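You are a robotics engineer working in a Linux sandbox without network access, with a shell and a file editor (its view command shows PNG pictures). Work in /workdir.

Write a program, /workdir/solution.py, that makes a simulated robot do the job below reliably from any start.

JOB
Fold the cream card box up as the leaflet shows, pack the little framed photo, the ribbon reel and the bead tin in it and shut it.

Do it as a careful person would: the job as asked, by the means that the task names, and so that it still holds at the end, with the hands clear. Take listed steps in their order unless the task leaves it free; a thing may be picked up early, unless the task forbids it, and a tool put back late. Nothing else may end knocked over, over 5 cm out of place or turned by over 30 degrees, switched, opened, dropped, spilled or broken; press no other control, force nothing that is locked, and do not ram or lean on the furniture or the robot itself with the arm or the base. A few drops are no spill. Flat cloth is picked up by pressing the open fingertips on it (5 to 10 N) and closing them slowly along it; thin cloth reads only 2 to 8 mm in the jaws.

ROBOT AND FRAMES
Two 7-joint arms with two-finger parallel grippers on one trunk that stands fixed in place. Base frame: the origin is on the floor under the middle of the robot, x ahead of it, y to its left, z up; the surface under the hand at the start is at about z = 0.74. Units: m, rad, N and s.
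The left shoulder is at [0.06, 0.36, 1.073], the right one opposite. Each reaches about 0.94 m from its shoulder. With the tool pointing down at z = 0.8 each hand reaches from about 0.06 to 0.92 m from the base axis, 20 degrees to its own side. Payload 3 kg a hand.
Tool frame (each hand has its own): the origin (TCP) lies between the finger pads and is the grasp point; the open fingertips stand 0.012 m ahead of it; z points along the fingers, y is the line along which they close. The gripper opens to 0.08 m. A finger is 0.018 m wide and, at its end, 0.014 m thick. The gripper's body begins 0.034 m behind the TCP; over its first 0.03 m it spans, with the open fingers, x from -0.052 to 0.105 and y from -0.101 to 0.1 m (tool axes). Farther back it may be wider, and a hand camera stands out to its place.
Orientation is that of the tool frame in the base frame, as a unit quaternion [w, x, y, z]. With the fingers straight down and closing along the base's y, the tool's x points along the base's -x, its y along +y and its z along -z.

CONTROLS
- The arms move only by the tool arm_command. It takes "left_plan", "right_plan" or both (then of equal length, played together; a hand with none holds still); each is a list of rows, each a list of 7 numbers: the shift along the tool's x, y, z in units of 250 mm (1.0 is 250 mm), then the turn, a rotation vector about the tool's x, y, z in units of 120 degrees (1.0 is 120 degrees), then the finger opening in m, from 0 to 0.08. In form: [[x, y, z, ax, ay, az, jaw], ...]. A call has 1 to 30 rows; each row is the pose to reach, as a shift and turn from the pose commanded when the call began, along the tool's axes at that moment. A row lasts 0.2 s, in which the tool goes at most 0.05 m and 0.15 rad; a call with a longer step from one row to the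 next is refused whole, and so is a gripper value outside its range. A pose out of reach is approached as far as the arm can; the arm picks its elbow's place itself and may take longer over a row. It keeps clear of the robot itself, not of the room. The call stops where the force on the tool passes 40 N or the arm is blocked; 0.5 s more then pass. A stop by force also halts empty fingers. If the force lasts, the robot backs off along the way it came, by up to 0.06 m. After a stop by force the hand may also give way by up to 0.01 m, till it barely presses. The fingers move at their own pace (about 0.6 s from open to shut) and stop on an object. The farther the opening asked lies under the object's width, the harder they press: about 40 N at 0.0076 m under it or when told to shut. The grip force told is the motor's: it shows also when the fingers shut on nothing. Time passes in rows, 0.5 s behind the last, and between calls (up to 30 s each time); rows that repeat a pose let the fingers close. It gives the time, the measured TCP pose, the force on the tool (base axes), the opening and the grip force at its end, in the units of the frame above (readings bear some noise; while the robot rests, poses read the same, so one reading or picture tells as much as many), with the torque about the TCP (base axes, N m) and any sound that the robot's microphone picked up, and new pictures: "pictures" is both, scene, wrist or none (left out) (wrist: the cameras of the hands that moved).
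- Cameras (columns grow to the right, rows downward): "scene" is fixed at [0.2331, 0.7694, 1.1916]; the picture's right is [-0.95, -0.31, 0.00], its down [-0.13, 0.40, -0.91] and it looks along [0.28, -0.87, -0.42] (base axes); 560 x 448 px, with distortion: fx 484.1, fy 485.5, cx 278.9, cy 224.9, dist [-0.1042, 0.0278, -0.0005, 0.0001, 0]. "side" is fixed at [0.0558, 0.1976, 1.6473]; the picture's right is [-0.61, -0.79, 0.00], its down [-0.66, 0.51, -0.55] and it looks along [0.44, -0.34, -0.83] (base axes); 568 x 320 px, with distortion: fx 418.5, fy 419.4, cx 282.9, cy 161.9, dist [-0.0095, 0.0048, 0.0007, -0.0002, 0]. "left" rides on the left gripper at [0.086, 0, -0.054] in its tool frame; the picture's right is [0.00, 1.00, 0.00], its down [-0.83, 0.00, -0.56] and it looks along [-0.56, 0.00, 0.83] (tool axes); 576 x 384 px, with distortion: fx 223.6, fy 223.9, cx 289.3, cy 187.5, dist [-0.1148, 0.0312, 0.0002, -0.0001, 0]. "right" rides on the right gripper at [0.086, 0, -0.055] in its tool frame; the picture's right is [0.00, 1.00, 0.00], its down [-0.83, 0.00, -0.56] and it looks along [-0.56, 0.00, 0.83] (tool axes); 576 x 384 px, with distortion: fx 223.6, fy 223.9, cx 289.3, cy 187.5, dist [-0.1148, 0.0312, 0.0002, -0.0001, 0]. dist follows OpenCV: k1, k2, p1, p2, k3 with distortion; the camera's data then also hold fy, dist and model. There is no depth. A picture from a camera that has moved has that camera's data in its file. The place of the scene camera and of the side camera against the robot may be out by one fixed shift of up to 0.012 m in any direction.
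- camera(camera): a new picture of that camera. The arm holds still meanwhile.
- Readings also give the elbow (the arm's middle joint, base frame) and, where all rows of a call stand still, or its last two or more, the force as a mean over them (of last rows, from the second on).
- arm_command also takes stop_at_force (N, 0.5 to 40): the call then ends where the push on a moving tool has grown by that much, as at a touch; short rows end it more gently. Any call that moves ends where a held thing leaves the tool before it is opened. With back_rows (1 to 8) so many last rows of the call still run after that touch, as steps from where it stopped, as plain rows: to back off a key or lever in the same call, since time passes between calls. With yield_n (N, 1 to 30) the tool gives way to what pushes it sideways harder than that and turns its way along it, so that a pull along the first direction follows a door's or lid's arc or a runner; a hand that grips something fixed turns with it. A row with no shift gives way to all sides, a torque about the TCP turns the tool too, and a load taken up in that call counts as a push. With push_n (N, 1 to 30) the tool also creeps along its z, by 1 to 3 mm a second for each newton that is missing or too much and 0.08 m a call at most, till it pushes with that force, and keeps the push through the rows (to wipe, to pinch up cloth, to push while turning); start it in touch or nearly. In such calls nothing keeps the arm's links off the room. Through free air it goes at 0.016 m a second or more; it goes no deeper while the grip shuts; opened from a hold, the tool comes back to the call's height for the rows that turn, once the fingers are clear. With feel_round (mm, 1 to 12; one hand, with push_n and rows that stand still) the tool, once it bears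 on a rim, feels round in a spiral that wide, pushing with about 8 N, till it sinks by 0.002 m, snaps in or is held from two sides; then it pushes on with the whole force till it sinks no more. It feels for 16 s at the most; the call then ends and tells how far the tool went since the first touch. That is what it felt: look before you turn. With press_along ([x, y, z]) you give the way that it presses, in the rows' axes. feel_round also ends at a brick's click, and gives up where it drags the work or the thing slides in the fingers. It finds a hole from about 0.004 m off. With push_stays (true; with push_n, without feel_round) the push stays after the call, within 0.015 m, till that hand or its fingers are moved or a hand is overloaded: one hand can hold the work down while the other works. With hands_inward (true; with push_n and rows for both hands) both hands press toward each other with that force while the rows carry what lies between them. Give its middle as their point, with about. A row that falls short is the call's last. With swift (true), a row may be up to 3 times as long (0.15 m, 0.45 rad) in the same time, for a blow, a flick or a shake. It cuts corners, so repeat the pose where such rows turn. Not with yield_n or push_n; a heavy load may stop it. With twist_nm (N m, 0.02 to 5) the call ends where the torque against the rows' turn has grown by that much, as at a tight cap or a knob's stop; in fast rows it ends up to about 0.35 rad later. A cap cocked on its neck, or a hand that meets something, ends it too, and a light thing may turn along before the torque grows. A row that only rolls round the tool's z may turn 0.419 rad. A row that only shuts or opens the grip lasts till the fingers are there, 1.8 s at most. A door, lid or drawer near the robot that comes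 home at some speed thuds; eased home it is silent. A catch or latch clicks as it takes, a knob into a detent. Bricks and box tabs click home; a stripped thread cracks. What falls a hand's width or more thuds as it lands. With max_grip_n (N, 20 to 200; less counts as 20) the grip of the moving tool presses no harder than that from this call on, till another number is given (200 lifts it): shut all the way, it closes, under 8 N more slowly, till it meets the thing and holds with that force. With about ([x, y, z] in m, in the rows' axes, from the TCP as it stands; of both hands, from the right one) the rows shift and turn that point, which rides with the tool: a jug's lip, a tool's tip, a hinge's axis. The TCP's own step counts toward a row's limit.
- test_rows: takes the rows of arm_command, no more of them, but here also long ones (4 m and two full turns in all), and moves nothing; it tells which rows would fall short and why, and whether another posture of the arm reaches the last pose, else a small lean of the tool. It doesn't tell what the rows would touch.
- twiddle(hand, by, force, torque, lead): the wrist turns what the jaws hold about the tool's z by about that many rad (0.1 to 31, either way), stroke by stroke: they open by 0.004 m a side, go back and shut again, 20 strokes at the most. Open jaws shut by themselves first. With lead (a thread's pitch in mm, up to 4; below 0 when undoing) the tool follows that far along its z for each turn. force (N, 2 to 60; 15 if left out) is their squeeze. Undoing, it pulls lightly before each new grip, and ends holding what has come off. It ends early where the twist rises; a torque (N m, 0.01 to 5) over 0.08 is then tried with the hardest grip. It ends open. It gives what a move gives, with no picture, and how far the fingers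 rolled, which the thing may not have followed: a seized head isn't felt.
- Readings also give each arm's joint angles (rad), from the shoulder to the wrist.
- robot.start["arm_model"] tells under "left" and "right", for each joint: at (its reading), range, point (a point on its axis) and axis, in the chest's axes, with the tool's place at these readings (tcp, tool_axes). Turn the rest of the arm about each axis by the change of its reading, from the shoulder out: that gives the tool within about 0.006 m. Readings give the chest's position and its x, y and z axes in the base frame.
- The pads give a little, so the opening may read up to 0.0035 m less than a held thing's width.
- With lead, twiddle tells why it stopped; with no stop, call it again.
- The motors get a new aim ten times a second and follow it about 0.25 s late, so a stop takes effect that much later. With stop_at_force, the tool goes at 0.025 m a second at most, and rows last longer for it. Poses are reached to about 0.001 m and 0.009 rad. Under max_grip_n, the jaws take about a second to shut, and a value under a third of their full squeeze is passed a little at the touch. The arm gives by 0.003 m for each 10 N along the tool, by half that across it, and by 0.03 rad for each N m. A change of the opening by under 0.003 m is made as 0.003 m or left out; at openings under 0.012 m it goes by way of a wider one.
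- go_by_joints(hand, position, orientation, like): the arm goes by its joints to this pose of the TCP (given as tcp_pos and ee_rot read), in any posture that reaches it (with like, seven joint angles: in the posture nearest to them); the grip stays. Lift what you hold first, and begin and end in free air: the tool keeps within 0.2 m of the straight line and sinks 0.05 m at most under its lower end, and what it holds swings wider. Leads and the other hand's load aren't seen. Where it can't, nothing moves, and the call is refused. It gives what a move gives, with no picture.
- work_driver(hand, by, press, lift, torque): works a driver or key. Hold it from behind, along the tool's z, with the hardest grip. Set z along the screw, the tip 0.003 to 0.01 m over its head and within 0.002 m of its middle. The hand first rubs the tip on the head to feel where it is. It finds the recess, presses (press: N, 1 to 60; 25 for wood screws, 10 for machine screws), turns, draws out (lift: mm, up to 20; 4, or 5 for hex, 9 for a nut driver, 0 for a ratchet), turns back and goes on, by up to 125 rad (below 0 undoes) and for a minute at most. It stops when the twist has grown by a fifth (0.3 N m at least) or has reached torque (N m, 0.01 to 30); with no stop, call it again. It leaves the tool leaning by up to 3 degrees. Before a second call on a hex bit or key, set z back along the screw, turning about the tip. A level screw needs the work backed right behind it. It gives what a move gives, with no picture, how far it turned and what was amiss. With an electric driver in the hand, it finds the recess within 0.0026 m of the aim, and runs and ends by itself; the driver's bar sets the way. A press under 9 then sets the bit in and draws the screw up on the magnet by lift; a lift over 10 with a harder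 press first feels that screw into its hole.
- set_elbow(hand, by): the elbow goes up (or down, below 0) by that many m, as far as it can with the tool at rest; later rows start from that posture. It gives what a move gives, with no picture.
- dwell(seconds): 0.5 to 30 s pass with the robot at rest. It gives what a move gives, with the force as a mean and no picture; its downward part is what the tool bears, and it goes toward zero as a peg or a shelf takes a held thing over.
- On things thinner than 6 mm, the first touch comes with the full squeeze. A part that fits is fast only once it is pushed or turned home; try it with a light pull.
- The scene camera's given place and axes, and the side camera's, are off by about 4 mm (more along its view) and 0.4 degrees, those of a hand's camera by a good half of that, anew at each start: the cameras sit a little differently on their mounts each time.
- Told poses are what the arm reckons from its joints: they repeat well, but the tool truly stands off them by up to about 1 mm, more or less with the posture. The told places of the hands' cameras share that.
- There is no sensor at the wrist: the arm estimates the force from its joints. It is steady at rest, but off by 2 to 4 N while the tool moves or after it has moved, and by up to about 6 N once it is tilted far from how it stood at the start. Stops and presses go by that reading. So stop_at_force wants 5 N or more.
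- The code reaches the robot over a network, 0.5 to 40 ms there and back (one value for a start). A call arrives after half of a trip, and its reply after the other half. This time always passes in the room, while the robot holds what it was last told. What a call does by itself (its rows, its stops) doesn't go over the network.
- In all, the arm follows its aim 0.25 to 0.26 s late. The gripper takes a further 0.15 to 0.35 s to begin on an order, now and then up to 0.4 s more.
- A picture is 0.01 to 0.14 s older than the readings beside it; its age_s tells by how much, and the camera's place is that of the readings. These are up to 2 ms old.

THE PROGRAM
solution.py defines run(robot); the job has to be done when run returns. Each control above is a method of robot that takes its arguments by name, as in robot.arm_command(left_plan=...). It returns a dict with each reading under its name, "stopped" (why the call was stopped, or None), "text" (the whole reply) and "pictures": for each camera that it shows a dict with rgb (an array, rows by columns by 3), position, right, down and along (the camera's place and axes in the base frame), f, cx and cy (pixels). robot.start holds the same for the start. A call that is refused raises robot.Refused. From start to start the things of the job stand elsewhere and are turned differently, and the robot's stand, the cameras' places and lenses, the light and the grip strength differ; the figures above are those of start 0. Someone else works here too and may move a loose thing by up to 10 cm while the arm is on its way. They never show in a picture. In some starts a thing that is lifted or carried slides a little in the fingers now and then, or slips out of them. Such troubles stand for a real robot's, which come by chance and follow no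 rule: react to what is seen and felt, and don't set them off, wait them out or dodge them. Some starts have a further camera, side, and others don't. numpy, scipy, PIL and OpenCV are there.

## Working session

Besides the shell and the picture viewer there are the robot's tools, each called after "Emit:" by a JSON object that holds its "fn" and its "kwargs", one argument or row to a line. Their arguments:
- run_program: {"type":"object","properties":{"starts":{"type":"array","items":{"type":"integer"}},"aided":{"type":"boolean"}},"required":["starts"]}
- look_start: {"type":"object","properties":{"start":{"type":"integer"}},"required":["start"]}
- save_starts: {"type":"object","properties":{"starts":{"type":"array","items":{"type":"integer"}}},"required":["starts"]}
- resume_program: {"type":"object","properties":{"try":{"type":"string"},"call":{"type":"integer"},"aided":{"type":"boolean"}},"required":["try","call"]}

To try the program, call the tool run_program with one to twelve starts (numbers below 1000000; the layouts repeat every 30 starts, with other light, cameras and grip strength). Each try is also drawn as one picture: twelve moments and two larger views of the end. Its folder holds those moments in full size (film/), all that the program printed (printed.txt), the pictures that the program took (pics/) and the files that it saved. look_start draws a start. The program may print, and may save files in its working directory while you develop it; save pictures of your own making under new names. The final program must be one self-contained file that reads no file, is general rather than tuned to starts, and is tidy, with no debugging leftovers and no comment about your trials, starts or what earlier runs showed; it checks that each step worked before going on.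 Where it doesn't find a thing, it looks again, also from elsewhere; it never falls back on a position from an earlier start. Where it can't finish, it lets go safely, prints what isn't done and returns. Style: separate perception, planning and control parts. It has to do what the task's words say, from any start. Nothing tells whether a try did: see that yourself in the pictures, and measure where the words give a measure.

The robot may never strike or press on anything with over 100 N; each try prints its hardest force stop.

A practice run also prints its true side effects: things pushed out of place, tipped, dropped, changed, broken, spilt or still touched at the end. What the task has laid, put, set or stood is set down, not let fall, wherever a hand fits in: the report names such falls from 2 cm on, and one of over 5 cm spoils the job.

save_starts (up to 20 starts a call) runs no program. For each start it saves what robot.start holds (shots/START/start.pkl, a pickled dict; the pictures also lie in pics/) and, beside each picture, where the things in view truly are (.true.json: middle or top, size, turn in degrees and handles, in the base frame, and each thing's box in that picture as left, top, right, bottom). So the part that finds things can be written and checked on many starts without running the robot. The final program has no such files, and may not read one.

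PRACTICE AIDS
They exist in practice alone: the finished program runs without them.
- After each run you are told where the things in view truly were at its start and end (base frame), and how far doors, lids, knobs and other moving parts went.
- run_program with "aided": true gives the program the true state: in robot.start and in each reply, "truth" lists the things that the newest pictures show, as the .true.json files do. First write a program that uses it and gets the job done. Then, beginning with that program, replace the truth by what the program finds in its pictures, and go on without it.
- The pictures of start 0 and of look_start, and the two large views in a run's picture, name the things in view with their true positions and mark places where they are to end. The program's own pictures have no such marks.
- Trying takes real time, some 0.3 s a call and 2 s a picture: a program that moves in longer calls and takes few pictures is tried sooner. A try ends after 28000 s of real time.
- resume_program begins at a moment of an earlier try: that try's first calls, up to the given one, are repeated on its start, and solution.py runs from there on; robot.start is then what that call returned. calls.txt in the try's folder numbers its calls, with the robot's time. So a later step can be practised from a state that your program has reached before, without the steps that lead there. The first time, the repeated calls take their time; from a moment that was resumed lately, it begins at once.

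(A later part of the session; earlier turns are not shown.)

```bash
cd /workdir; ls; ls dev dev/p; wc -l dev/p/*; python3 dev/dig.py 089
```

```text
dev
out
pics
runs
shots
solution.py
start0
dev:
am.py
b.sh
col.py
col2.py
common.py
dig.py
e1.py
e2.py
e3.py
e4.py
e5.py
e6.py
hook.py
kin.py
lay.py
lib.py
mk.sh
mont.py
off.py
p
p_v1
res.sh
s1.py
s2.py
sim.py
simall.sh
sub.py
t1.py
t2.py
tm.py
top.py
tv.py

dev/p:
a_model.py
b_see.py
c_plan.py
d_ctrl.py
e_job.py
  173 dev/p/a_model.py
  367 dev/p/b_see.py
  321 dev/p/c_plan.py
  270 dev/p/d_ctrl.py
  512 dev/p/e_job.py
 1643 total
089_start37 DONE t=924 n=21 share 0.76/0.92
  s8 ! 217 stopped in row 15 (left hand): the held thing left the tool; the commanded pose is now the measured one
  s8 ! 218 stopped in row 5 (left hand): the held thing left the tool; the commanded pose is now the measured one
  s16 ! 407 stopped in row 5 (right hand): the held thing left the tool; the commanded pose is now the measured one
  s16 TROUBLE at 407 ['pack:1549', 'put:1314', 'travel:1186', 'move:1070', 'move_both:1066']
  s16 415: tin->[ 453 -382  749]tilt180?
  s16 444: tin->[440  69 752]tilt180e1
  s17 471: photo->[510  75 751]?
089_start41 DONE t=1036 n=26 share 0.86/0.94
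  s3 ! 86 stopped in row 4 (left hand): the force on the tool passed its limit at 40 N (the readings are from after the stop); the commanded pose is now th
  s3 TROUBLE at 86 ['attempt:1609', 'fold_ear:1424', 'hold_down:1375', 'move:1070', 'move_both:1066']
  s3 ! 95 stopped in row 5 (left hand): the force on the tool passed its limit at 40 N (the readings are from after the stop); the commanded pose is now th
  s3 TROUBLE at 95 ['attempt:1609', 'fold_ear:1424', 'hold_down:1375', 'move:1070', 'move_both:1066']
  s8 272: T=85/78
  s13 447: T=85/74 I=95/105
  s17 532: photo->[519  80 751]? tin->[453  93 752]?
089_start42 FAIL t=1007 n=23 share 0.9/0.94
  s11 ! 305 stopped in row 3 (left hand): the force on the tool passed its limit at 40 N (the readings are from after the stop); the commanded pose is now t
  s11 TROUBLE at 305 ['inspect:1246', 'watch:1192', 'travel:1171', 'move:1070', 'move_both:1066']
  s17 445: T=85/95 I=95/84 photo->[576  82 751]? reel->[521  30 752]? tin->[508  92 752]?
  s17 ! 454 stopped in row 4 (right hand): the force on the tool passed its limit at 50 N (the readings are from after the stop); the commanded pose is now 
  s17 TROUBLE at 454 ['carry_out:1618', 'attempt:1609', 'shut:1567', 'move:1070', 'move_both:1066']
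  s17 464: photo->[575  66 751]? reel->[521  13 752]? tin->[507  75 752]?
  s17 ! 473 stopped in row 3 (right hand): the force on the tool passed its limit at 49 N (the readings are from after the stop); the commanded pose is now 
  s17 TROUBLE at 473 ['carry_out:1618', 'attempt:1609', 'shut:1567', 'move:1070', 'move_both:1066']
  s17 483: photo->[575  54 751]? reel->[521   1 752]? tin->[507  64 752]?
  s17 ! 492 stopped in row 3 (right hand): the force on the tool passed its limit at 49 N (the readings are from after the stop); the commanded pose is now 
  s17 TROUBLE at 492 ['carry_out:1618', 'attempt:1609', 'shut:1567', 'move:1070', 'move_both:1066']
  s17 502: photo->[575  40 751]? reel->[522 -14 752]? tin->[507  48 752]?
  s17 TROUBLE at 502 ['<module>:74', 'run:1751', 'run:1635', 'carry_out:1626']
  s17 Giving up: could not shut the lid. Not done: shut the lid.
089_start43 DONE t=966 n=21 share 0.8/0.88
  s TROUBLE at 6 ['run:1631', 'survey:1235', 'overlook:1197', 'fly:1109', 'check_apart:1025']
  s Looking for the box: the arms would touch each other or the wall.
  s1 TROUBLE at 30 ['carry_out:1618', 'attempt:1609', 'make_room:1360', 'set_aside:1324', 'pick:1309']
  s7 ! 213 stopped in row 2 (left hand): the force on the tool passed its limit at 40 N (the readings are from after the stop); the commanded pose is now t
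  s7 TROUBLE at 213 ['inspect:1246', 'watch:1192', 'travel:1171', 'move:1070', 'move_both:1066']
  s8 ! 236 stopped in row 18 (right hand): the held thing left the tool; the commanded pose is now the measured one
  s8 ! 237 stopped in row 7 (right hand): the held thing left the tool; the commanded pose is now the measured one
  s17 464: photo->[550 -59 751]? tin->[619 -69 752]?
089_start45 DONE t=947 n=21 share 0.86/0.93
  s1 59: LFe=-12/-0 LBe=-12/0
089_start48 DONE t=932 n=21 share 0.92/0.95
  s8 ! 216 stopped in row 20 (left hand): the held thing left the tool; the commanded pose is now the measured one
  s17 460: photo->[500 121 751]?
089_start50 DONE t=1018 n=24 share 0.84/0.95
  s8 ! 226 stopped in row 5 (left hand): the force on the tool passed its limit at 40 N (the readings are from after the stop); the commanded pose is now t
  s8 TROUBLE at 226 ['attempt:1609', 'roll_front:1457', 'lift_edge:1392', 'move:1070', 'move_both:1066']
  s8 ! 252 stopped in row 25 (left hand): the held thing left the tool; the commanded pose is now the measured one
  s14 ! 418 stopped in row 6 (left hand): the held thing left the tool; the commanded pose is now the measured one
  s14 TROUBLE at 418 ['pack:1549', 'put:1314', 'travel:1186', 'move:1070', 'move_both:1066']
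  s17 514: photo->[511 103 751]? tin->[442 116 752]?
089_start51 DONE t=890 n=20 share 0.81/0.94
  s TROUBLE at 6 ['run:1631', 'survey:1235', 'overlook:1197', 'fly:1109', 'check_apart:1025']
  s Looking for the box: the arms would touch each other or the wall.
  s17 450: photo->[580  81 751]? tin->[510  89 752]?
089_start54 DONE t=943 n=21 share 0.81/0.92
  s TROUBLE at 5 ['run:1631', 'survey:1235', 'overlook:1197', 'fly:1109', 'check_apart:1025']
  s Looking for the box: the arms would touch each other or the wall.
  s1 TROUBLE at 29 ['carry_out:1618', 'attempt:1609', 'make_room:1360', 'set_aside:1324', 'pick:1309']
  s17 466: photo->[581  83 751]? reel->[525  29 752]? tin->[513  90 752]?
089_start59 DONE t=930 n=22 share 0.82/0.92
  s3 ! 122 stopped in row 4 (left hand): the force on the tool passed its limit at 40 N (the readings are from after the stop); the commanded pose is now t
  s3 TROUBLE at 122 ['attempt:1609', 'fold_ear:1424', 'hold_down:1375', 'move:1070', 'move_both:1066']
  s17 469: tin->[458  90 752]?
```

```bash
cd /workdir; cat dev/p/e_job.py
```

```text
# ======================================================================================
# The job
# ======================================================================================

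ATTEMPTS = 4
ROLL = ('front wall', 'wall top', 'inner wall')
UNLOCKED = ((0, 20, 20), (45, 28, 24), (52, 56, 49), (51, 34, 75))      # what a roll may spring back to

Step = namedtuple('Step', 'what action is_done hinges')


class Job:
    def __init__(self, robot):
        self.hands, self.scene = Hands(robot), Scene()
        self.doubtful, self.rivals, self.holder = [], [], None

    @property
    def stance(self):
        return Stance(self.scene.box)

    def angle(self, hinge):
        return self.scene.box.angles[hinge]

    def expect(self, angles, besides=(), tipped=None):
        """Notes the folds that a move should leave; the next look measures them, but not those besides."""
        before = self.scene.box
        self.scene.box = Box(before.pose, {**before.angles, **angles, **dict(besides)}, before.tipped if tipped is None else tipped)
        self.doubtful, self.rivals = list(angles), [before]

    # ---------------------------------------------------------------- getting about

    def travel(self, hand, goal, height=None, then=()):
        """Up, across and down to a goal; the hand turns only well away from the other one.

        With a height the hand keeps to it exactly; otherwise it flies well above the box, into a
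        posture that also suits the poses to be taken then."""
        hands, stance = self.hands, self.stance
        if hand == self.holder:
            self.holder = None
            hands.move(hand, [shifted(hands.aim[hand], Z * 18)], step=6)
        start, other, outward = hands.aim[hand], hands.aim[HANDS[hand == 'left']].position, stance.outward(hand)
        level = TABLE_Z + (height or max(135, stance.height() + 70))
        rise, over = (shifted(pose, Z * max(0, level - pose.position[2])) for pose in (start, goal))
        turning = np.linalg.norm(turn_between(start.axes, goal.axes)) > 0.45
        apart = 240 if turning else 190 if abs((goal.position - start.position) @ stance.ex) > 80 else 0
        leave, arrive = (shifted(pose, outward * max(0, apart - (pose.position - other) @ outward) * (apart > 0))
                         for pose in (rise, over))
        rise, leave, arrive, over = (within_reach(hand, pose) for pose in (rise, leave, arrive, over))
        way = [pose for last, pose in ((start, rise), (rise, leave)) if np.linalg.norm(pose.position - last.position) > 4]
        if not height:
            hands.move(hand, way)
            hands.fly(hand, arrive, [over, goal, *then])
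            way = []
        way += [arrive, over] + [shifted(goal, Z * z) for z in (48, 36, 24, 13, 4) if z < (over.position - goal.position)[2]]
        hands.move(hand, way + [goal], trim=True)

    def watch(self):
        """Takes both hands up to their ends of the box, the outer one first."""
        stance = self.stance
        for hand in sorted(HANDS, key=lambda h: (self.hands.aim[h].position - stance.watching(h).position) @ stance.outward(h)):
            self.travel(hand, stance.watching(hand))

    def overlook(self, x, y=0.0):
        goals = {hand: Pose(vec(x, y + side * 215, TABLE_Z + 305), tool(-X, -10), OPEN) for hand, side in zip(HANDS, (1, -1))}
        for hand in HANDS[::1 if y > 0 else -1]:
            self.hands.fly(hand, goals[hand])
        self.hands.move_both({hand: [goal] for hand, goal in goals.items()}, trim=True)
        return self.views()

    def let_go(self):
        """Frees both hands from whatever they were at; one that holds the box down goes last."""
        busy = sorted(HANDS, key=lambda h: h == self.holder)
        self.holder = None
        for _ in range(2):
            busy = [hand for hand in busy if not self.attempt(f'free the {hand} hand', partial(self.free, hand))]

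    def free(self, hand):
        """Sets down what the hand carries, opens it a little and lifts it."""
        hands = self.hands
        now = hands.measured(hand)
        hands.aim[hand] = now._replace(jaw=hands.aim[hand].jaw)
        height = now.position[2] - TABLE_Z
        if 35 < now.jaw < 60 and now.jaw > hands.aim[hand].jaw + 4:
            hands.feel(hand, shifted(hands.aim[hand], Z * (16 - height)), 6)
        if 2 < now.jaw < 60 and height < 200:
            hands.grip(hand, now.jaw + 14)
        start = hands.aim[hand]
        if start.position[2] < TABLE_Z + 150:
            outward = self.stance.outward(hand) if self.scene.box else 0 * X
            hands.move(hand, [shifted(start, Z * 65), shifted(start, Z * (TABLE_Z + 215 - start.position[2]) + 40 * outward)], step=15)

    # ---------------------------------------------------------------- looking

    def views(self):
        return [self.hands.view(hand) for hand in HANDS]

    def survey(self):
        for x in (380, 480, 560, 420, 520):
            try:
                views = self.overlook(x)
                self.scene.box = Scene.find_blank(views)
                if self.scene.box is None:
                    continue
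                views += self.overlook(self.scene.box.pose[0] + 40, self.scene.box.at(0, 64, 0)[1])
                self.watch()
                if self.scene.survey(views + self.views(), self.scene.box):
                    self.hands.wall = min(self.hands.wall, self.scene.table.right_end)
                    return
            except Trouble as trouble:
                print(f'Looking for the box: {trouble}.')
        raise Trouble('the flat box was not found')

    def inspect(self):
        """Looks at the box from both ends, and from higher up if it is not found."""
        self.watch()
        views = self.views()
        if not self.scene.follow_box(views, self.doubtful, self.rivals):
            views = self.overlook(self.scene.box.pose[0], self.scene.box.at(0, 64, 0)[1])
            if not self.scene.follow_box(views, self.doubtful, self.rivals):
                raise Trouble('the box was not found')
            self.watch()
        self.doubtful, self.rivals = [], []
        self.scene.follow_things(views)

    def confirm(self, hand):
        """A last look by the working hand, in case the box was moved meanwhile."""
        before = self.scene.box.pose
        if not self.scene.follow_box([self.hands.view(hand)]):
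            raise Trouble('the box is not in sight')
        if np.linalg.norm((self.scene.box.pose - before) * (1, 1, 3)) > 9:
            raise Trouble('the box has been moved')

    def find(self, thing):
        """Looks for a thing from the usual places, then all along the table."""
        x = self.scene.box.pose[0]
        for spot in ((x, 0), (x, 130), (x, -130), (x - 110, 0), (x + 100, 0)):
            if thing in self.scene.follow_things(self.overlook(*spot)):
                return self.watch()
        raise Trouble(f'the {thing.name} was not found')

    # ---------------------------------------------------------------- moving the things and the box

    def others(self, thing):
        return {t: pose for t, pose in self.scene.places.items() if t is not thing}

    def approach(self, thing):
        """Takes a close look at a thing; gives the hand that is then over it and its camera's bearing against the thing."""
        scene = self.scene
        for offset in (30, 10, 50, 30):
            if thing not in scene.places:
                self.find(thing)
            pose = scene.places.pop(thing)
            hand = nearer_hand(pose)
            turn = grasp_turn(scene.table, thing, pose, self.others(thing))
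            axes = tool(vec(*heading(pose[2] + turn), 0))
            other = HANDS[hand == 'left']
            self.travel(other, self.stance.aside(other))
            self.travel(hand, Pose(on_table((0, 0), pose, 125) - axes[:, 0] * offset, axes, OPEN))
            seen = find_thing([self.hands.view(hand)], thing, CARD * (thing in scene.packed))
            if seen is not None:
                seen[2] = pose[2] if thing is REEL else pose[2] + wrap(seen[2] - pose[2], 180)
                scene.places[thing] = seen
                if np.linalg.norm((seen - pose) * (1, 1, 0.7)) < 15:
                    return hand, turn
        raise Trouble(f'the {thing.name} was not seen from close by')

    def pick(self, hand, thing, turn):
        """Grips a thing that the hand has approached."""
        pose = self.scene.places[thing]
        inside = thing in self.scene.packed and np.all(abs(self.scene.box.local(on_table((0, 0), pose))[:2]) < (SIDE_X, END_Y))
        grip = Pose(on_table((0, 0), pose, 16 + CARD * inside), tool(vec(*heading(pose[2] + turn), 0)),
                    min(OPEN, thing.width + (9 if inside else 22)))
        self.travel(hand, shifted(grip, Z * 50 * inside), 70)
        if inside and self.hands.feel(hand, grip, 10):
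            raise Trouble(f'the fingers do not get down beside the {thing.name}')
        if abs(self.hands.grip(hand, thing.width - 9) - thing.width) > 4:
            self.hands.grip(hand, grip.jaw)
            raise Trouble(f'the fingers missed the {thing.name}')
        del self.scene.places[thing]

    def put(self, hand, thing, place, height):
        """Carries the held thing at this height of the tool, sets it down and lets go."""
        self.travel(hand, shifted(place, Z * 4), height)
        if self.hands.measured(hand).jaw < thing.width - 5:
            raise Trouble(f'the {thing.name} slipped out of the fingers')
        self.hands.move(hand, [place], step=2)
        self.hands.grip(hand, thing.width + 4)
        self.hands.move(hand, [shifted(self.hands.aim[hand], Z * z) for z in (10, 22, 80)])

    def set_aside(self, thing, room):
        hand, turn = self.approach(thing)
        spot = spare_place(self.scene.table, room, thing, self.scene.places[thing], self.others(thing))
        self.pick(hand, thing, turn)
        self.put(hand, thing, self.hands.aim[hand]._replace(position=on_table((0, 0), spot, 16.3)), 40)
        self.scene.places[thing] = spot

    def take_handle(self):
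        stance = self.stance
        hand, grip = stance.handle(30)
        other = HANDS[hand == 'left']
        self.travel(other, stance.aside(other))
        self.travel(hand, stance.handle(30, 40)[1])
        self.hands.move(hand, [grip], step=12, trim=True)
        self.hands.grip(hand, 12)
        if not 1 < self.hands.grip(hand, 0) < 14:
            raise Trouble('the fingers missed the wall of the box')
        return hand

    def drop_handle(self, hand):
        self.hands.grip(hand, 26)
        self.hands.move(hand, [self.stance.handle(26, 50)[1]], step=15)

    def slide_box(self, goal):
        hand, box = self.take_handle(), self.scene.box
        way = [box.but(pose) for pose in slide_path(box.pose, goal)]
        self.hands.move(hand, [Stance(b).handle(0)[1] for b in way], step=12, turn=3)
        self.scene.box = way[-1]
        self.drop_handle(hand)

    def make_room(self, folds):
        """Sets aside what lies in the way and, once it has a wall to take it by, slides the box to a good place."""
        scene = self.scene
        for _ in range(6 if folds else 0):
            loose = {thing: pose for thing, pose in scene.places.items() if thing not in scene.packed}
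            goal = work_place(scene.table, scene.box, loose, folds)
            room = room_needed(scene.table, scene.box, goal)
            blocking = in_the_way(scene.table, room, loose)
            if blocking:
                self.set_aside(blocking[0], room)
            elif goal is not scene.box.pose and self.angle(('side', self.stance.near)) > 70:
                self.slide_box(goal)
            else:
                return
            self.inspect()

    # ---------------------------------------------------------------- folding

    def hold_down(self, hand, x, y, camera_side, jaw, force):
        """Presses the card on the table with the open fingertips; the other hand then checks where it lies."""
        hands = self.hands
        contact = touching(self.scene.box.at(x, y, CARD), tool(camera_side), jaw)
        self.travel(hand, shifted(contact, Z * 6))
        idle, self.holder = hands.force(hand), hand
        hands.move(hand, [contact, pushing(hand, contact, -0.6 * force * Z)], step=3)
        felt = hands.force(hand) - idle
        hands.move(hand, [pushing(hand, hands.aim[hand], (felt - force * Z) * (0.7, 0.7, 0.85))] * 2, step=3)
        if hands.force(hand)[2] - idle[2] < 0.5 * force or abs(hands.measured(hand).position[2] - contact.position[2]) > 2.5:
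            raise Trouble('the fingertips do not hold the card down')
        self.confirm(HANDS[hand == 'left'])

    def lift_edge(self, blade, then, flat=True):
        """Raises a panel: the finger feels the card's height, then bears on its cut edge and swings it up."""
        hands, hand, length = self.hands, blade.hand, blade.length
        supported = (blade.origin[0] - self.scene.table.edge) / max(0.05, -blade.outward[0]) - 30
        probe, over = (min(length - 32, max(-35, supported)), 7) if flat else (-35, length + 8)
        self.travel(hand, blade.at(probe, 9), then=[blade.at(length + 8, 2), *then])
        hands.move(hand, [blade.at(probe, CARD / 2)], step=2)
        blade.felt[1] += blade.read(hands.measured(hand))[1] - CARD
        hands.move(hand, [blade.at(probe, over), blade.at(length + 4.5, over), blade.at(length + 4.5, 2)], step=12)
        height = 2.6 - blade.read(hands.measured(hand))[1]
        hands.move(hand, [blade.at(length + 4.5, height), blade.on_edge(0, 0, height), blade.on_edge(0, 6.6, height)], step=2)
        blade.felt[0] += np.clip(blade.read(hands.measured(hand))[0] - length + 1, -4, 4) * flat
        hands.move(hand, [blade.on_edge(0, 11, height)], step=2)
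        given = np.clip(length - 1 - blade.read(hands.measured(hand))[0], 0, 3) * flat
        hands.move(hand, [blade.on_edge(a, np.interp(a, (20, 60), (11 + 2 * given, 7)), height) for a in (0, 3, *range(7, 71, 7))])

    def fold_over(self, blade, start, peak, force, spread=False):
        """Bends a panel to a peak well past upright and holds it there, since it springs part of the way back."""
        hands, hand, length = self.hands, blade.hand, blade.length
        self.lift_edge(blade, [blade.on_face(peak)], flat=start < 3)
        hands.move(hand, [blade.at(18, length + 12), blade.at(length + 8, length)], step=15)
        way = [blade.on_face(a, np.interp(a, (120, peak), (4, force)) if force else 0, spread=spread)
               for a in np.linspace(20, peak, 15)]
        hands.move(hand, [blade.at(length + 8, 8)] + way + way[-1:] * 2)
        hands.wait(8)
        hands.move(hand, [blade.on_face(a, spread=spread) for a in np.linspace(peak, 48, 10)]
                   + [blade.at(length + 6, length - 8), blade.at(length + 6, length + 20)])

    def fold_side(self, hinge):
        stance, side = self.stance, hinge[1]
        end = 1 if side * stance.ex[1] * stance.ey[1] > 0.2 else -1
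        hand, holder = (stance.back, stance.front)[::end]
        self.hold_down(holder, 0, -97 * end, -side * stance.ex, OPEN, 28)
        blade = Blade(hand, self.scene.box, (side * SIDE_X, 50 * end), side * X, SIDE_LENGTH, end * stance.ey)
        start = self.angle(hinge)
        self.expect({hinge: 87}, {('front ear', side): -12, ('back ear', side): -12})
        self.fold_over(blade, start, 147, 12)

    def fold_ear(self, hinge):
        name, side = hinge
        end, stance = 1 if name == 'back ear' else -1, self.stance
        hand, holder = (stance.back, stance.front)[::end]
        self.hold_down(holder, 0, -150 if end > 0 else 200, -end * stance.ey, 60, 15)
        stance = self.stance
        self.expect({hinge: 92, ('side', side): 84})
        way = [ear_pose(stance, side, end, a) for a in np.linspace(0, 150, 15)]
        back = [ear_pose(stance, side, end, a)._replace(axes=way[-1].axes) for a in np.linspace(150, 55, 6)]
        back.append(shifted(back[-1], Z * 125))
        self.travel(hand, ear_pose(stance, side, end, 0, 21), then=way + back)
        self.hands.move(hand, [ear_pose(stance, side, end, 0, 12)] + way + way[-1:])
        self.hands.wait(8)
        self.hands.move(hand, back)

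    def true_sides(self):
        """Pushes the side walls upright again, so that the front ears stand clear of the front crease's ends."""
        stance = self.stance
        self.hold_down(stance.back, 0, 200, stance.ey, 60, 15)
        for side in (1, -1):
            blade = Blade(stance.front, self.scene.box, (side * SIDE_X, -35), side * X, SIDE_LENGTH, -stance.ey)
            self.expect({('side', side): 87})
            self.travel(stance.front, blade.at(22, 30))
            self.hands.move(stance.front, [blade.at(u, 30) for u in (8, -3.3, -6.3, -6.3, -6.3, -6.3, -2, 14)] + [blade.at(14, 70)])

    def roll_front(self):
        """Raises the front wall, rolls the inner wall over the ears and presses its tabs home."""
        hands, stance = self.hands, self.stance
        hand, x = stance.front, 38 * stance.near
        self.hold_down(stance.back, -x, 97, -stance.homeward, OPEN, 27)
        stance = self.stance
        blade = Blade(hand, stance.box, (x, -END_Y), -Y, 95, stance.homeward)
        wall, roll = self.angle('front wall'), self.angle('wall top') + self.angle('inner wall')
        self.expect({'front wall': 89}, {'wall top': 85, 'inner wall': 95, ('side', 1): 89.5, ('side', -1): 89.5})
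        self.rivals += [stance.box.but(angles=zip(ROLL, angles)) for angles in UNLOCKED]
        if roll < 12:
            lifter = Blade(hand, stance.box, (0, -125), -Y, 46.5, stance.homeward)
            self.lift_edge(lifter, [blade.at(104, 4), blade.at(-20, 10)])
            hands.wait(5)
            blade.felt = lifter.felt
            hands.move(hand, [blade.at(70, 62), blade.at(104, 58)])
        else:
            self.travel(hand, blade.at(104, 58) if roll < 80 else righting_path(stance, blade, wall)[0])
        raising, rolling, tucking = roll_paths(blade)
        for way in (raising, rolling, tucking) if roll < 80 else (righting_path(stance, blade, wall), tucking[8:]):
            hands.move(hand, way, step=8, sliding=True)
        hands.move(hand, pinch_path(stance, blade), sliding=True)
        if not 6 < hands.measured(hand).jaw < 12.5:
            raise Trouble('the inner wall did not come upright')
        hands.grip(hand, 13)
        self.seat_tabs(blade)
        hands.move(hand, [backing_pose(stance, blade, u, z, 0, jaw) for u, z, jaw in ((3.5, 12, 13), *[(8, 12, 24)] * 3, (8, 70, 24))],
                   step=15, sliding=True)

    def seat_tabs(self, blade):
        """The palm's edge presses the roll down, harder and harder, while the inner finger keeps the tabs over their slots."""
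        hands, hand, stance = self.hands, blade.hand, self.stance
        astride = backing_pose(stance, blade, 3.5, 12, 0, 13, lean=12)
        hands.move(hand, [astride], step=3, turn=4)
        idle = hands.force(hand)
        hands.move(hand, [shifted(astride, -6 * Z)], step=2)
        hands.move(hand, [pushing(hand, rocked(stance, hands.aim[hand], 7), -3 * stance.ey)], step=1.5, sliding=True)
        for force in (20, 28, 33, 35, 35):
            lack = force - np.linalg.norm(hands.force(hand) - idle)
            hands.move(hand, [pushing(hand, hands.aim[hand], -0.7 * lack * Z)] * 4, step=2, sliding=True)
        hands.move(hand, [astride], step=3, sliding=True)

    def crease_back(self):
        """Folds the back wall by tipping the tray up onto it, which leaves the lid flat on the table."""
        hands, stance = self.hands, self.stance
        self.hold_down(stance.back, 0, 245, stance.ey, 60, 25)
        stance, start = self.stance, self.angle('back wall')
        self.travel(stance.front, tipping_pose(stance, start, gap=12))
        self.expect({'back wall': 43}, tipped=True)
        hands.move(stance.front, [tipping_pose(stance, start, gap=2), tipping_pose(stance, start, 11)], step=3)
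        hands.move(stance.front, [tipping_pose(stance, a, 11) for a in np.linspace(start, 86, 30)])
        hands.wait(8)
        hands.move(stance.front, [tipping_pose(stance, a, np.interp(a, (50, 86), (3, 11))) for a in np.linspace(86, 50, 12)]
                   + [tipping_pose(stance, 48, gap=8), tipping_pose(stance, 45, gap=25)])

    def hold_lid(self):
        stance = self.stance
        self.travel(stance.back, stance.above(stance.back, 370, 200))
        self.hold_down(stance.front, 0, 136, -stance.ey, 60, 27)

    def fold_wing(self, hinge):
        self.hold_lid()
        stance, side, start = self.stance, hinge[1], self.angle(hinge)
        self.expect({hinge: 94})
        blade = Blade(stance.back, stance.box, (side * WING_X, 239), side * X, WING_LENGTH, stance.ey, 10)
        self.fold_over(blade, start, 156, 7)

    def fold_flap(self):
        self.hold_lid()
        stance, start = self.stance, self.angle('flap')
        self.expect({'flap': 62})
        blade = Blade(stance.back, stance.box, (40 * stance.near, FLAP_Y), Y, FLAP_LENGTH, stance.homeward)
        self.fold_over(blade, start, 104, 0, spread=True)

    def set_tray_down(self):
        hand, box = self.take_handle(), self.scene.box
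        self.expect({'back wall': 40}, tipped=False)
        self.hands.move(hand, [Stance(box.but(angles={'back wall': a})).handle(0)[1]
                               for a in np.linspace(box.angles['back wall'], 0, 14)])
        self.drop_handle(hand)

    # ---------------------------------------------------------------- packing and shutting

    def is_packed(self, thing):
        """Whether the thing was last seen on the box's floor, clear of the walls and of where flap and wings come down."""
        if thing not in self.scene.places:
            return False
        x, y, _ = self.scene.box.local(on_table(footprint(thing), self.scene.places[thing])).T
        return abs(x).max() < 76 and y.min() > -62 and y.max() < 72

    def pack(self, things):
        """Packs the first of these things that is not in the box."""
        thing = next((thing for thing in things if not self.is_packed(thing)), things[-1])
        if thing not in self.scene.places:
            self.find(thing)
        if self.is_packed(thing):
            return
        hand, turn = self.approach(thing)
        if self.is_packed(thing):
            return
        stance = self.stance
        self.pick(hand, thing, turn)
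        over_lid = stance.box.local(self.hands.aim[hand].position)[1] > END_Y
        self.scene.packed.add(thing)
        self.put(hand, thing, Pose(stance.box.at(*thing.seat, 19), tool(stance.outward(hand)), thing.width - 9),
                 stance.height() + 30 if over_lid else 72)

    def shut(self):
        """One hand brings the lid over and backs the wall; the other tucks the flap in behind the front roll."""
        hands, stance = self.hands, self.stance
        front, back = stance.front, stance.back
        wall, lid = self.angle('back wall'), self.angle('lid')
        self.travel(back, stance.aside(back))
        self.travel(front, stance.poking(front, -90, 38, 35))
        hands.move(front, [stance.poking(front, -END_Y - 2, 38, 35)], step=6, trim=True)
        along = np.interp(wall + lid, (60, 85), (130, 95))
        behind = lid_pose(stance, wall, lid, along + 2, gap=14)
        self.travel(back, shifted(behind, 25 * stance.ey))
        self.expect({'back wall': 88, 'lid': 92})
        way = [behind] + [lid_pose(stance, a, lid, along) for a in np.linspace(wall, 88, 10)]
        way += [lid_pose(stance, 88, a, min(along, r), jaw) for a, r, jaw in ((10, 128, 20), (20, 120, 50), (30, 105, OPEN)) if a > lid]
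        hands.move(back, way)
        hands.move(back, [lid_pose(stance, 86, 40, 88, OPEN), spanning_pose(stance, 43, 7.5)], step=15)
        hands.move(back, [spanning_pose(stance, a) for a in (42, 32, 22)], step=5)
        hands.move(front, [stance.poking(front, -110, 40, 35), stance.poking(front, -110, 95, 30),
                           flap_pose(stance, 22, 55, gap=10)], step=20)
        hands.move(front, [flap_pose(stance, 22, a, n) for a, n in ((60, 0), (75, 1), (85, 2), (93, 3), (99, 4))], step=4)
        hands.move_both({front: [flap_pose(stance, a, 99, 4) for a in (19, 16, 13)],
                         back: [spanning_pose(stance, a) for a in (19, 16, 13)]})
        hands.move(front, [stance.poking(front, -95, 66, 25), stance.poking(front, -170, 90, 25)], step=20)
        hands.move(back, [spanning_pose(stance, a) for a in (7, 3, 0, -2)], turn=3)
        hands.wait(8)
        self.scene.box.angles['flap'] = 89
        hands.move(back, [shifted(hands.aim[back], stance.ey * y + Z * z) for y, z in ((5, 3), (12, 50))], step=5)

    # ---------------------------------------------------------------- the order of work

    def steps(self):
        def folding(what, action, least, *hinges):
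            return Step(what, action, lambda: all(self.angle(hinge) > least for hinge in hinges), hinges)

        def packing(things):
            return Step(f'pack the {things[-1].name}', partial(self.pack, things), lambda: all(map(self.is_packed, things)), ())

        def pair(name, action, least):
            return [folding(f'fold the {which} {name}', partial(action, (name, side)), least, (name, side))
                    for which, side in (('near', self.stance.near), ('far', -self.stance.near))]

        return [
            *pair('side', self.fold_side, 76), *pair('back ear', self.fold_ear, 65), *pair('front ear', self.fold_ear, 65),
            folding('true the sides', self.true_sides, 80, ('side', 1), ('side', -1)),
            Step('roll and lock the front wall', self.roll_front, lambda: self.angle('front wall') > 78 and self.hands.clicks,
                 ('front wall',)),
            folding('fold the back wall', self.crease_back, 28, 'back wall'),
            *pair('wing', self.fold_wing, 86), folding('fold the flap', self.fold_flap, 45, 'flap'),
            Step('set the tray down', self.set_tray_down, lambda: not self.scene.box.tipped, ()),
            *(packing(THINGS[:count]) for count in (1, 2, 3)),
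            Step('shut the lid', self.shut, lambda: self.angle('back wall') + self.angle('lid') > 172, ())]

    @staticmethod
    def attempt(what, *actions):
        """Runs the actions in turn, and tells whether they all went through."""
        try:
            for action in actions:
                action()
        except Trouble as trouble:
            print(f'Trying to {what}: {trouble}.')
            return False
        return True

    def carry_out(self, step, later):
        folds = [s.hinges for s in (step, *later) if s.hinges and step.hinges]
        for _ in range(ATTEMPTS):
            if not self.attempt(step.what, partial(self.make_room, folds), step.action):
                self.scene.box, *self.rivals = *self.rivals, self.scene.box
                self.let_go()
            if not self.attempt('look at the box', self.inspect):
                self.let_go()
                self.inspect()
            if step.is_done():
                return
        raise Trouble(f'could not {step.what}')

    def run(self):
        remaining = ['fold the box', 'pack it', 'shut it']
        try:
            self.survey()
            steps = self.steps()
            for k, step in enumerate(steps):
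                remaining = [later.what for later in steps[k:]]
                self.carry_out(step, steps[k + 1:])
            print('The box is folded, packed and shut.')
        except Trouble as trouble:
            print(f'Giving up: {trouble}. Not done: {", ".join(remaining)}.')
            self.let_go()


def run(robot):
    Job(robot).run()
```

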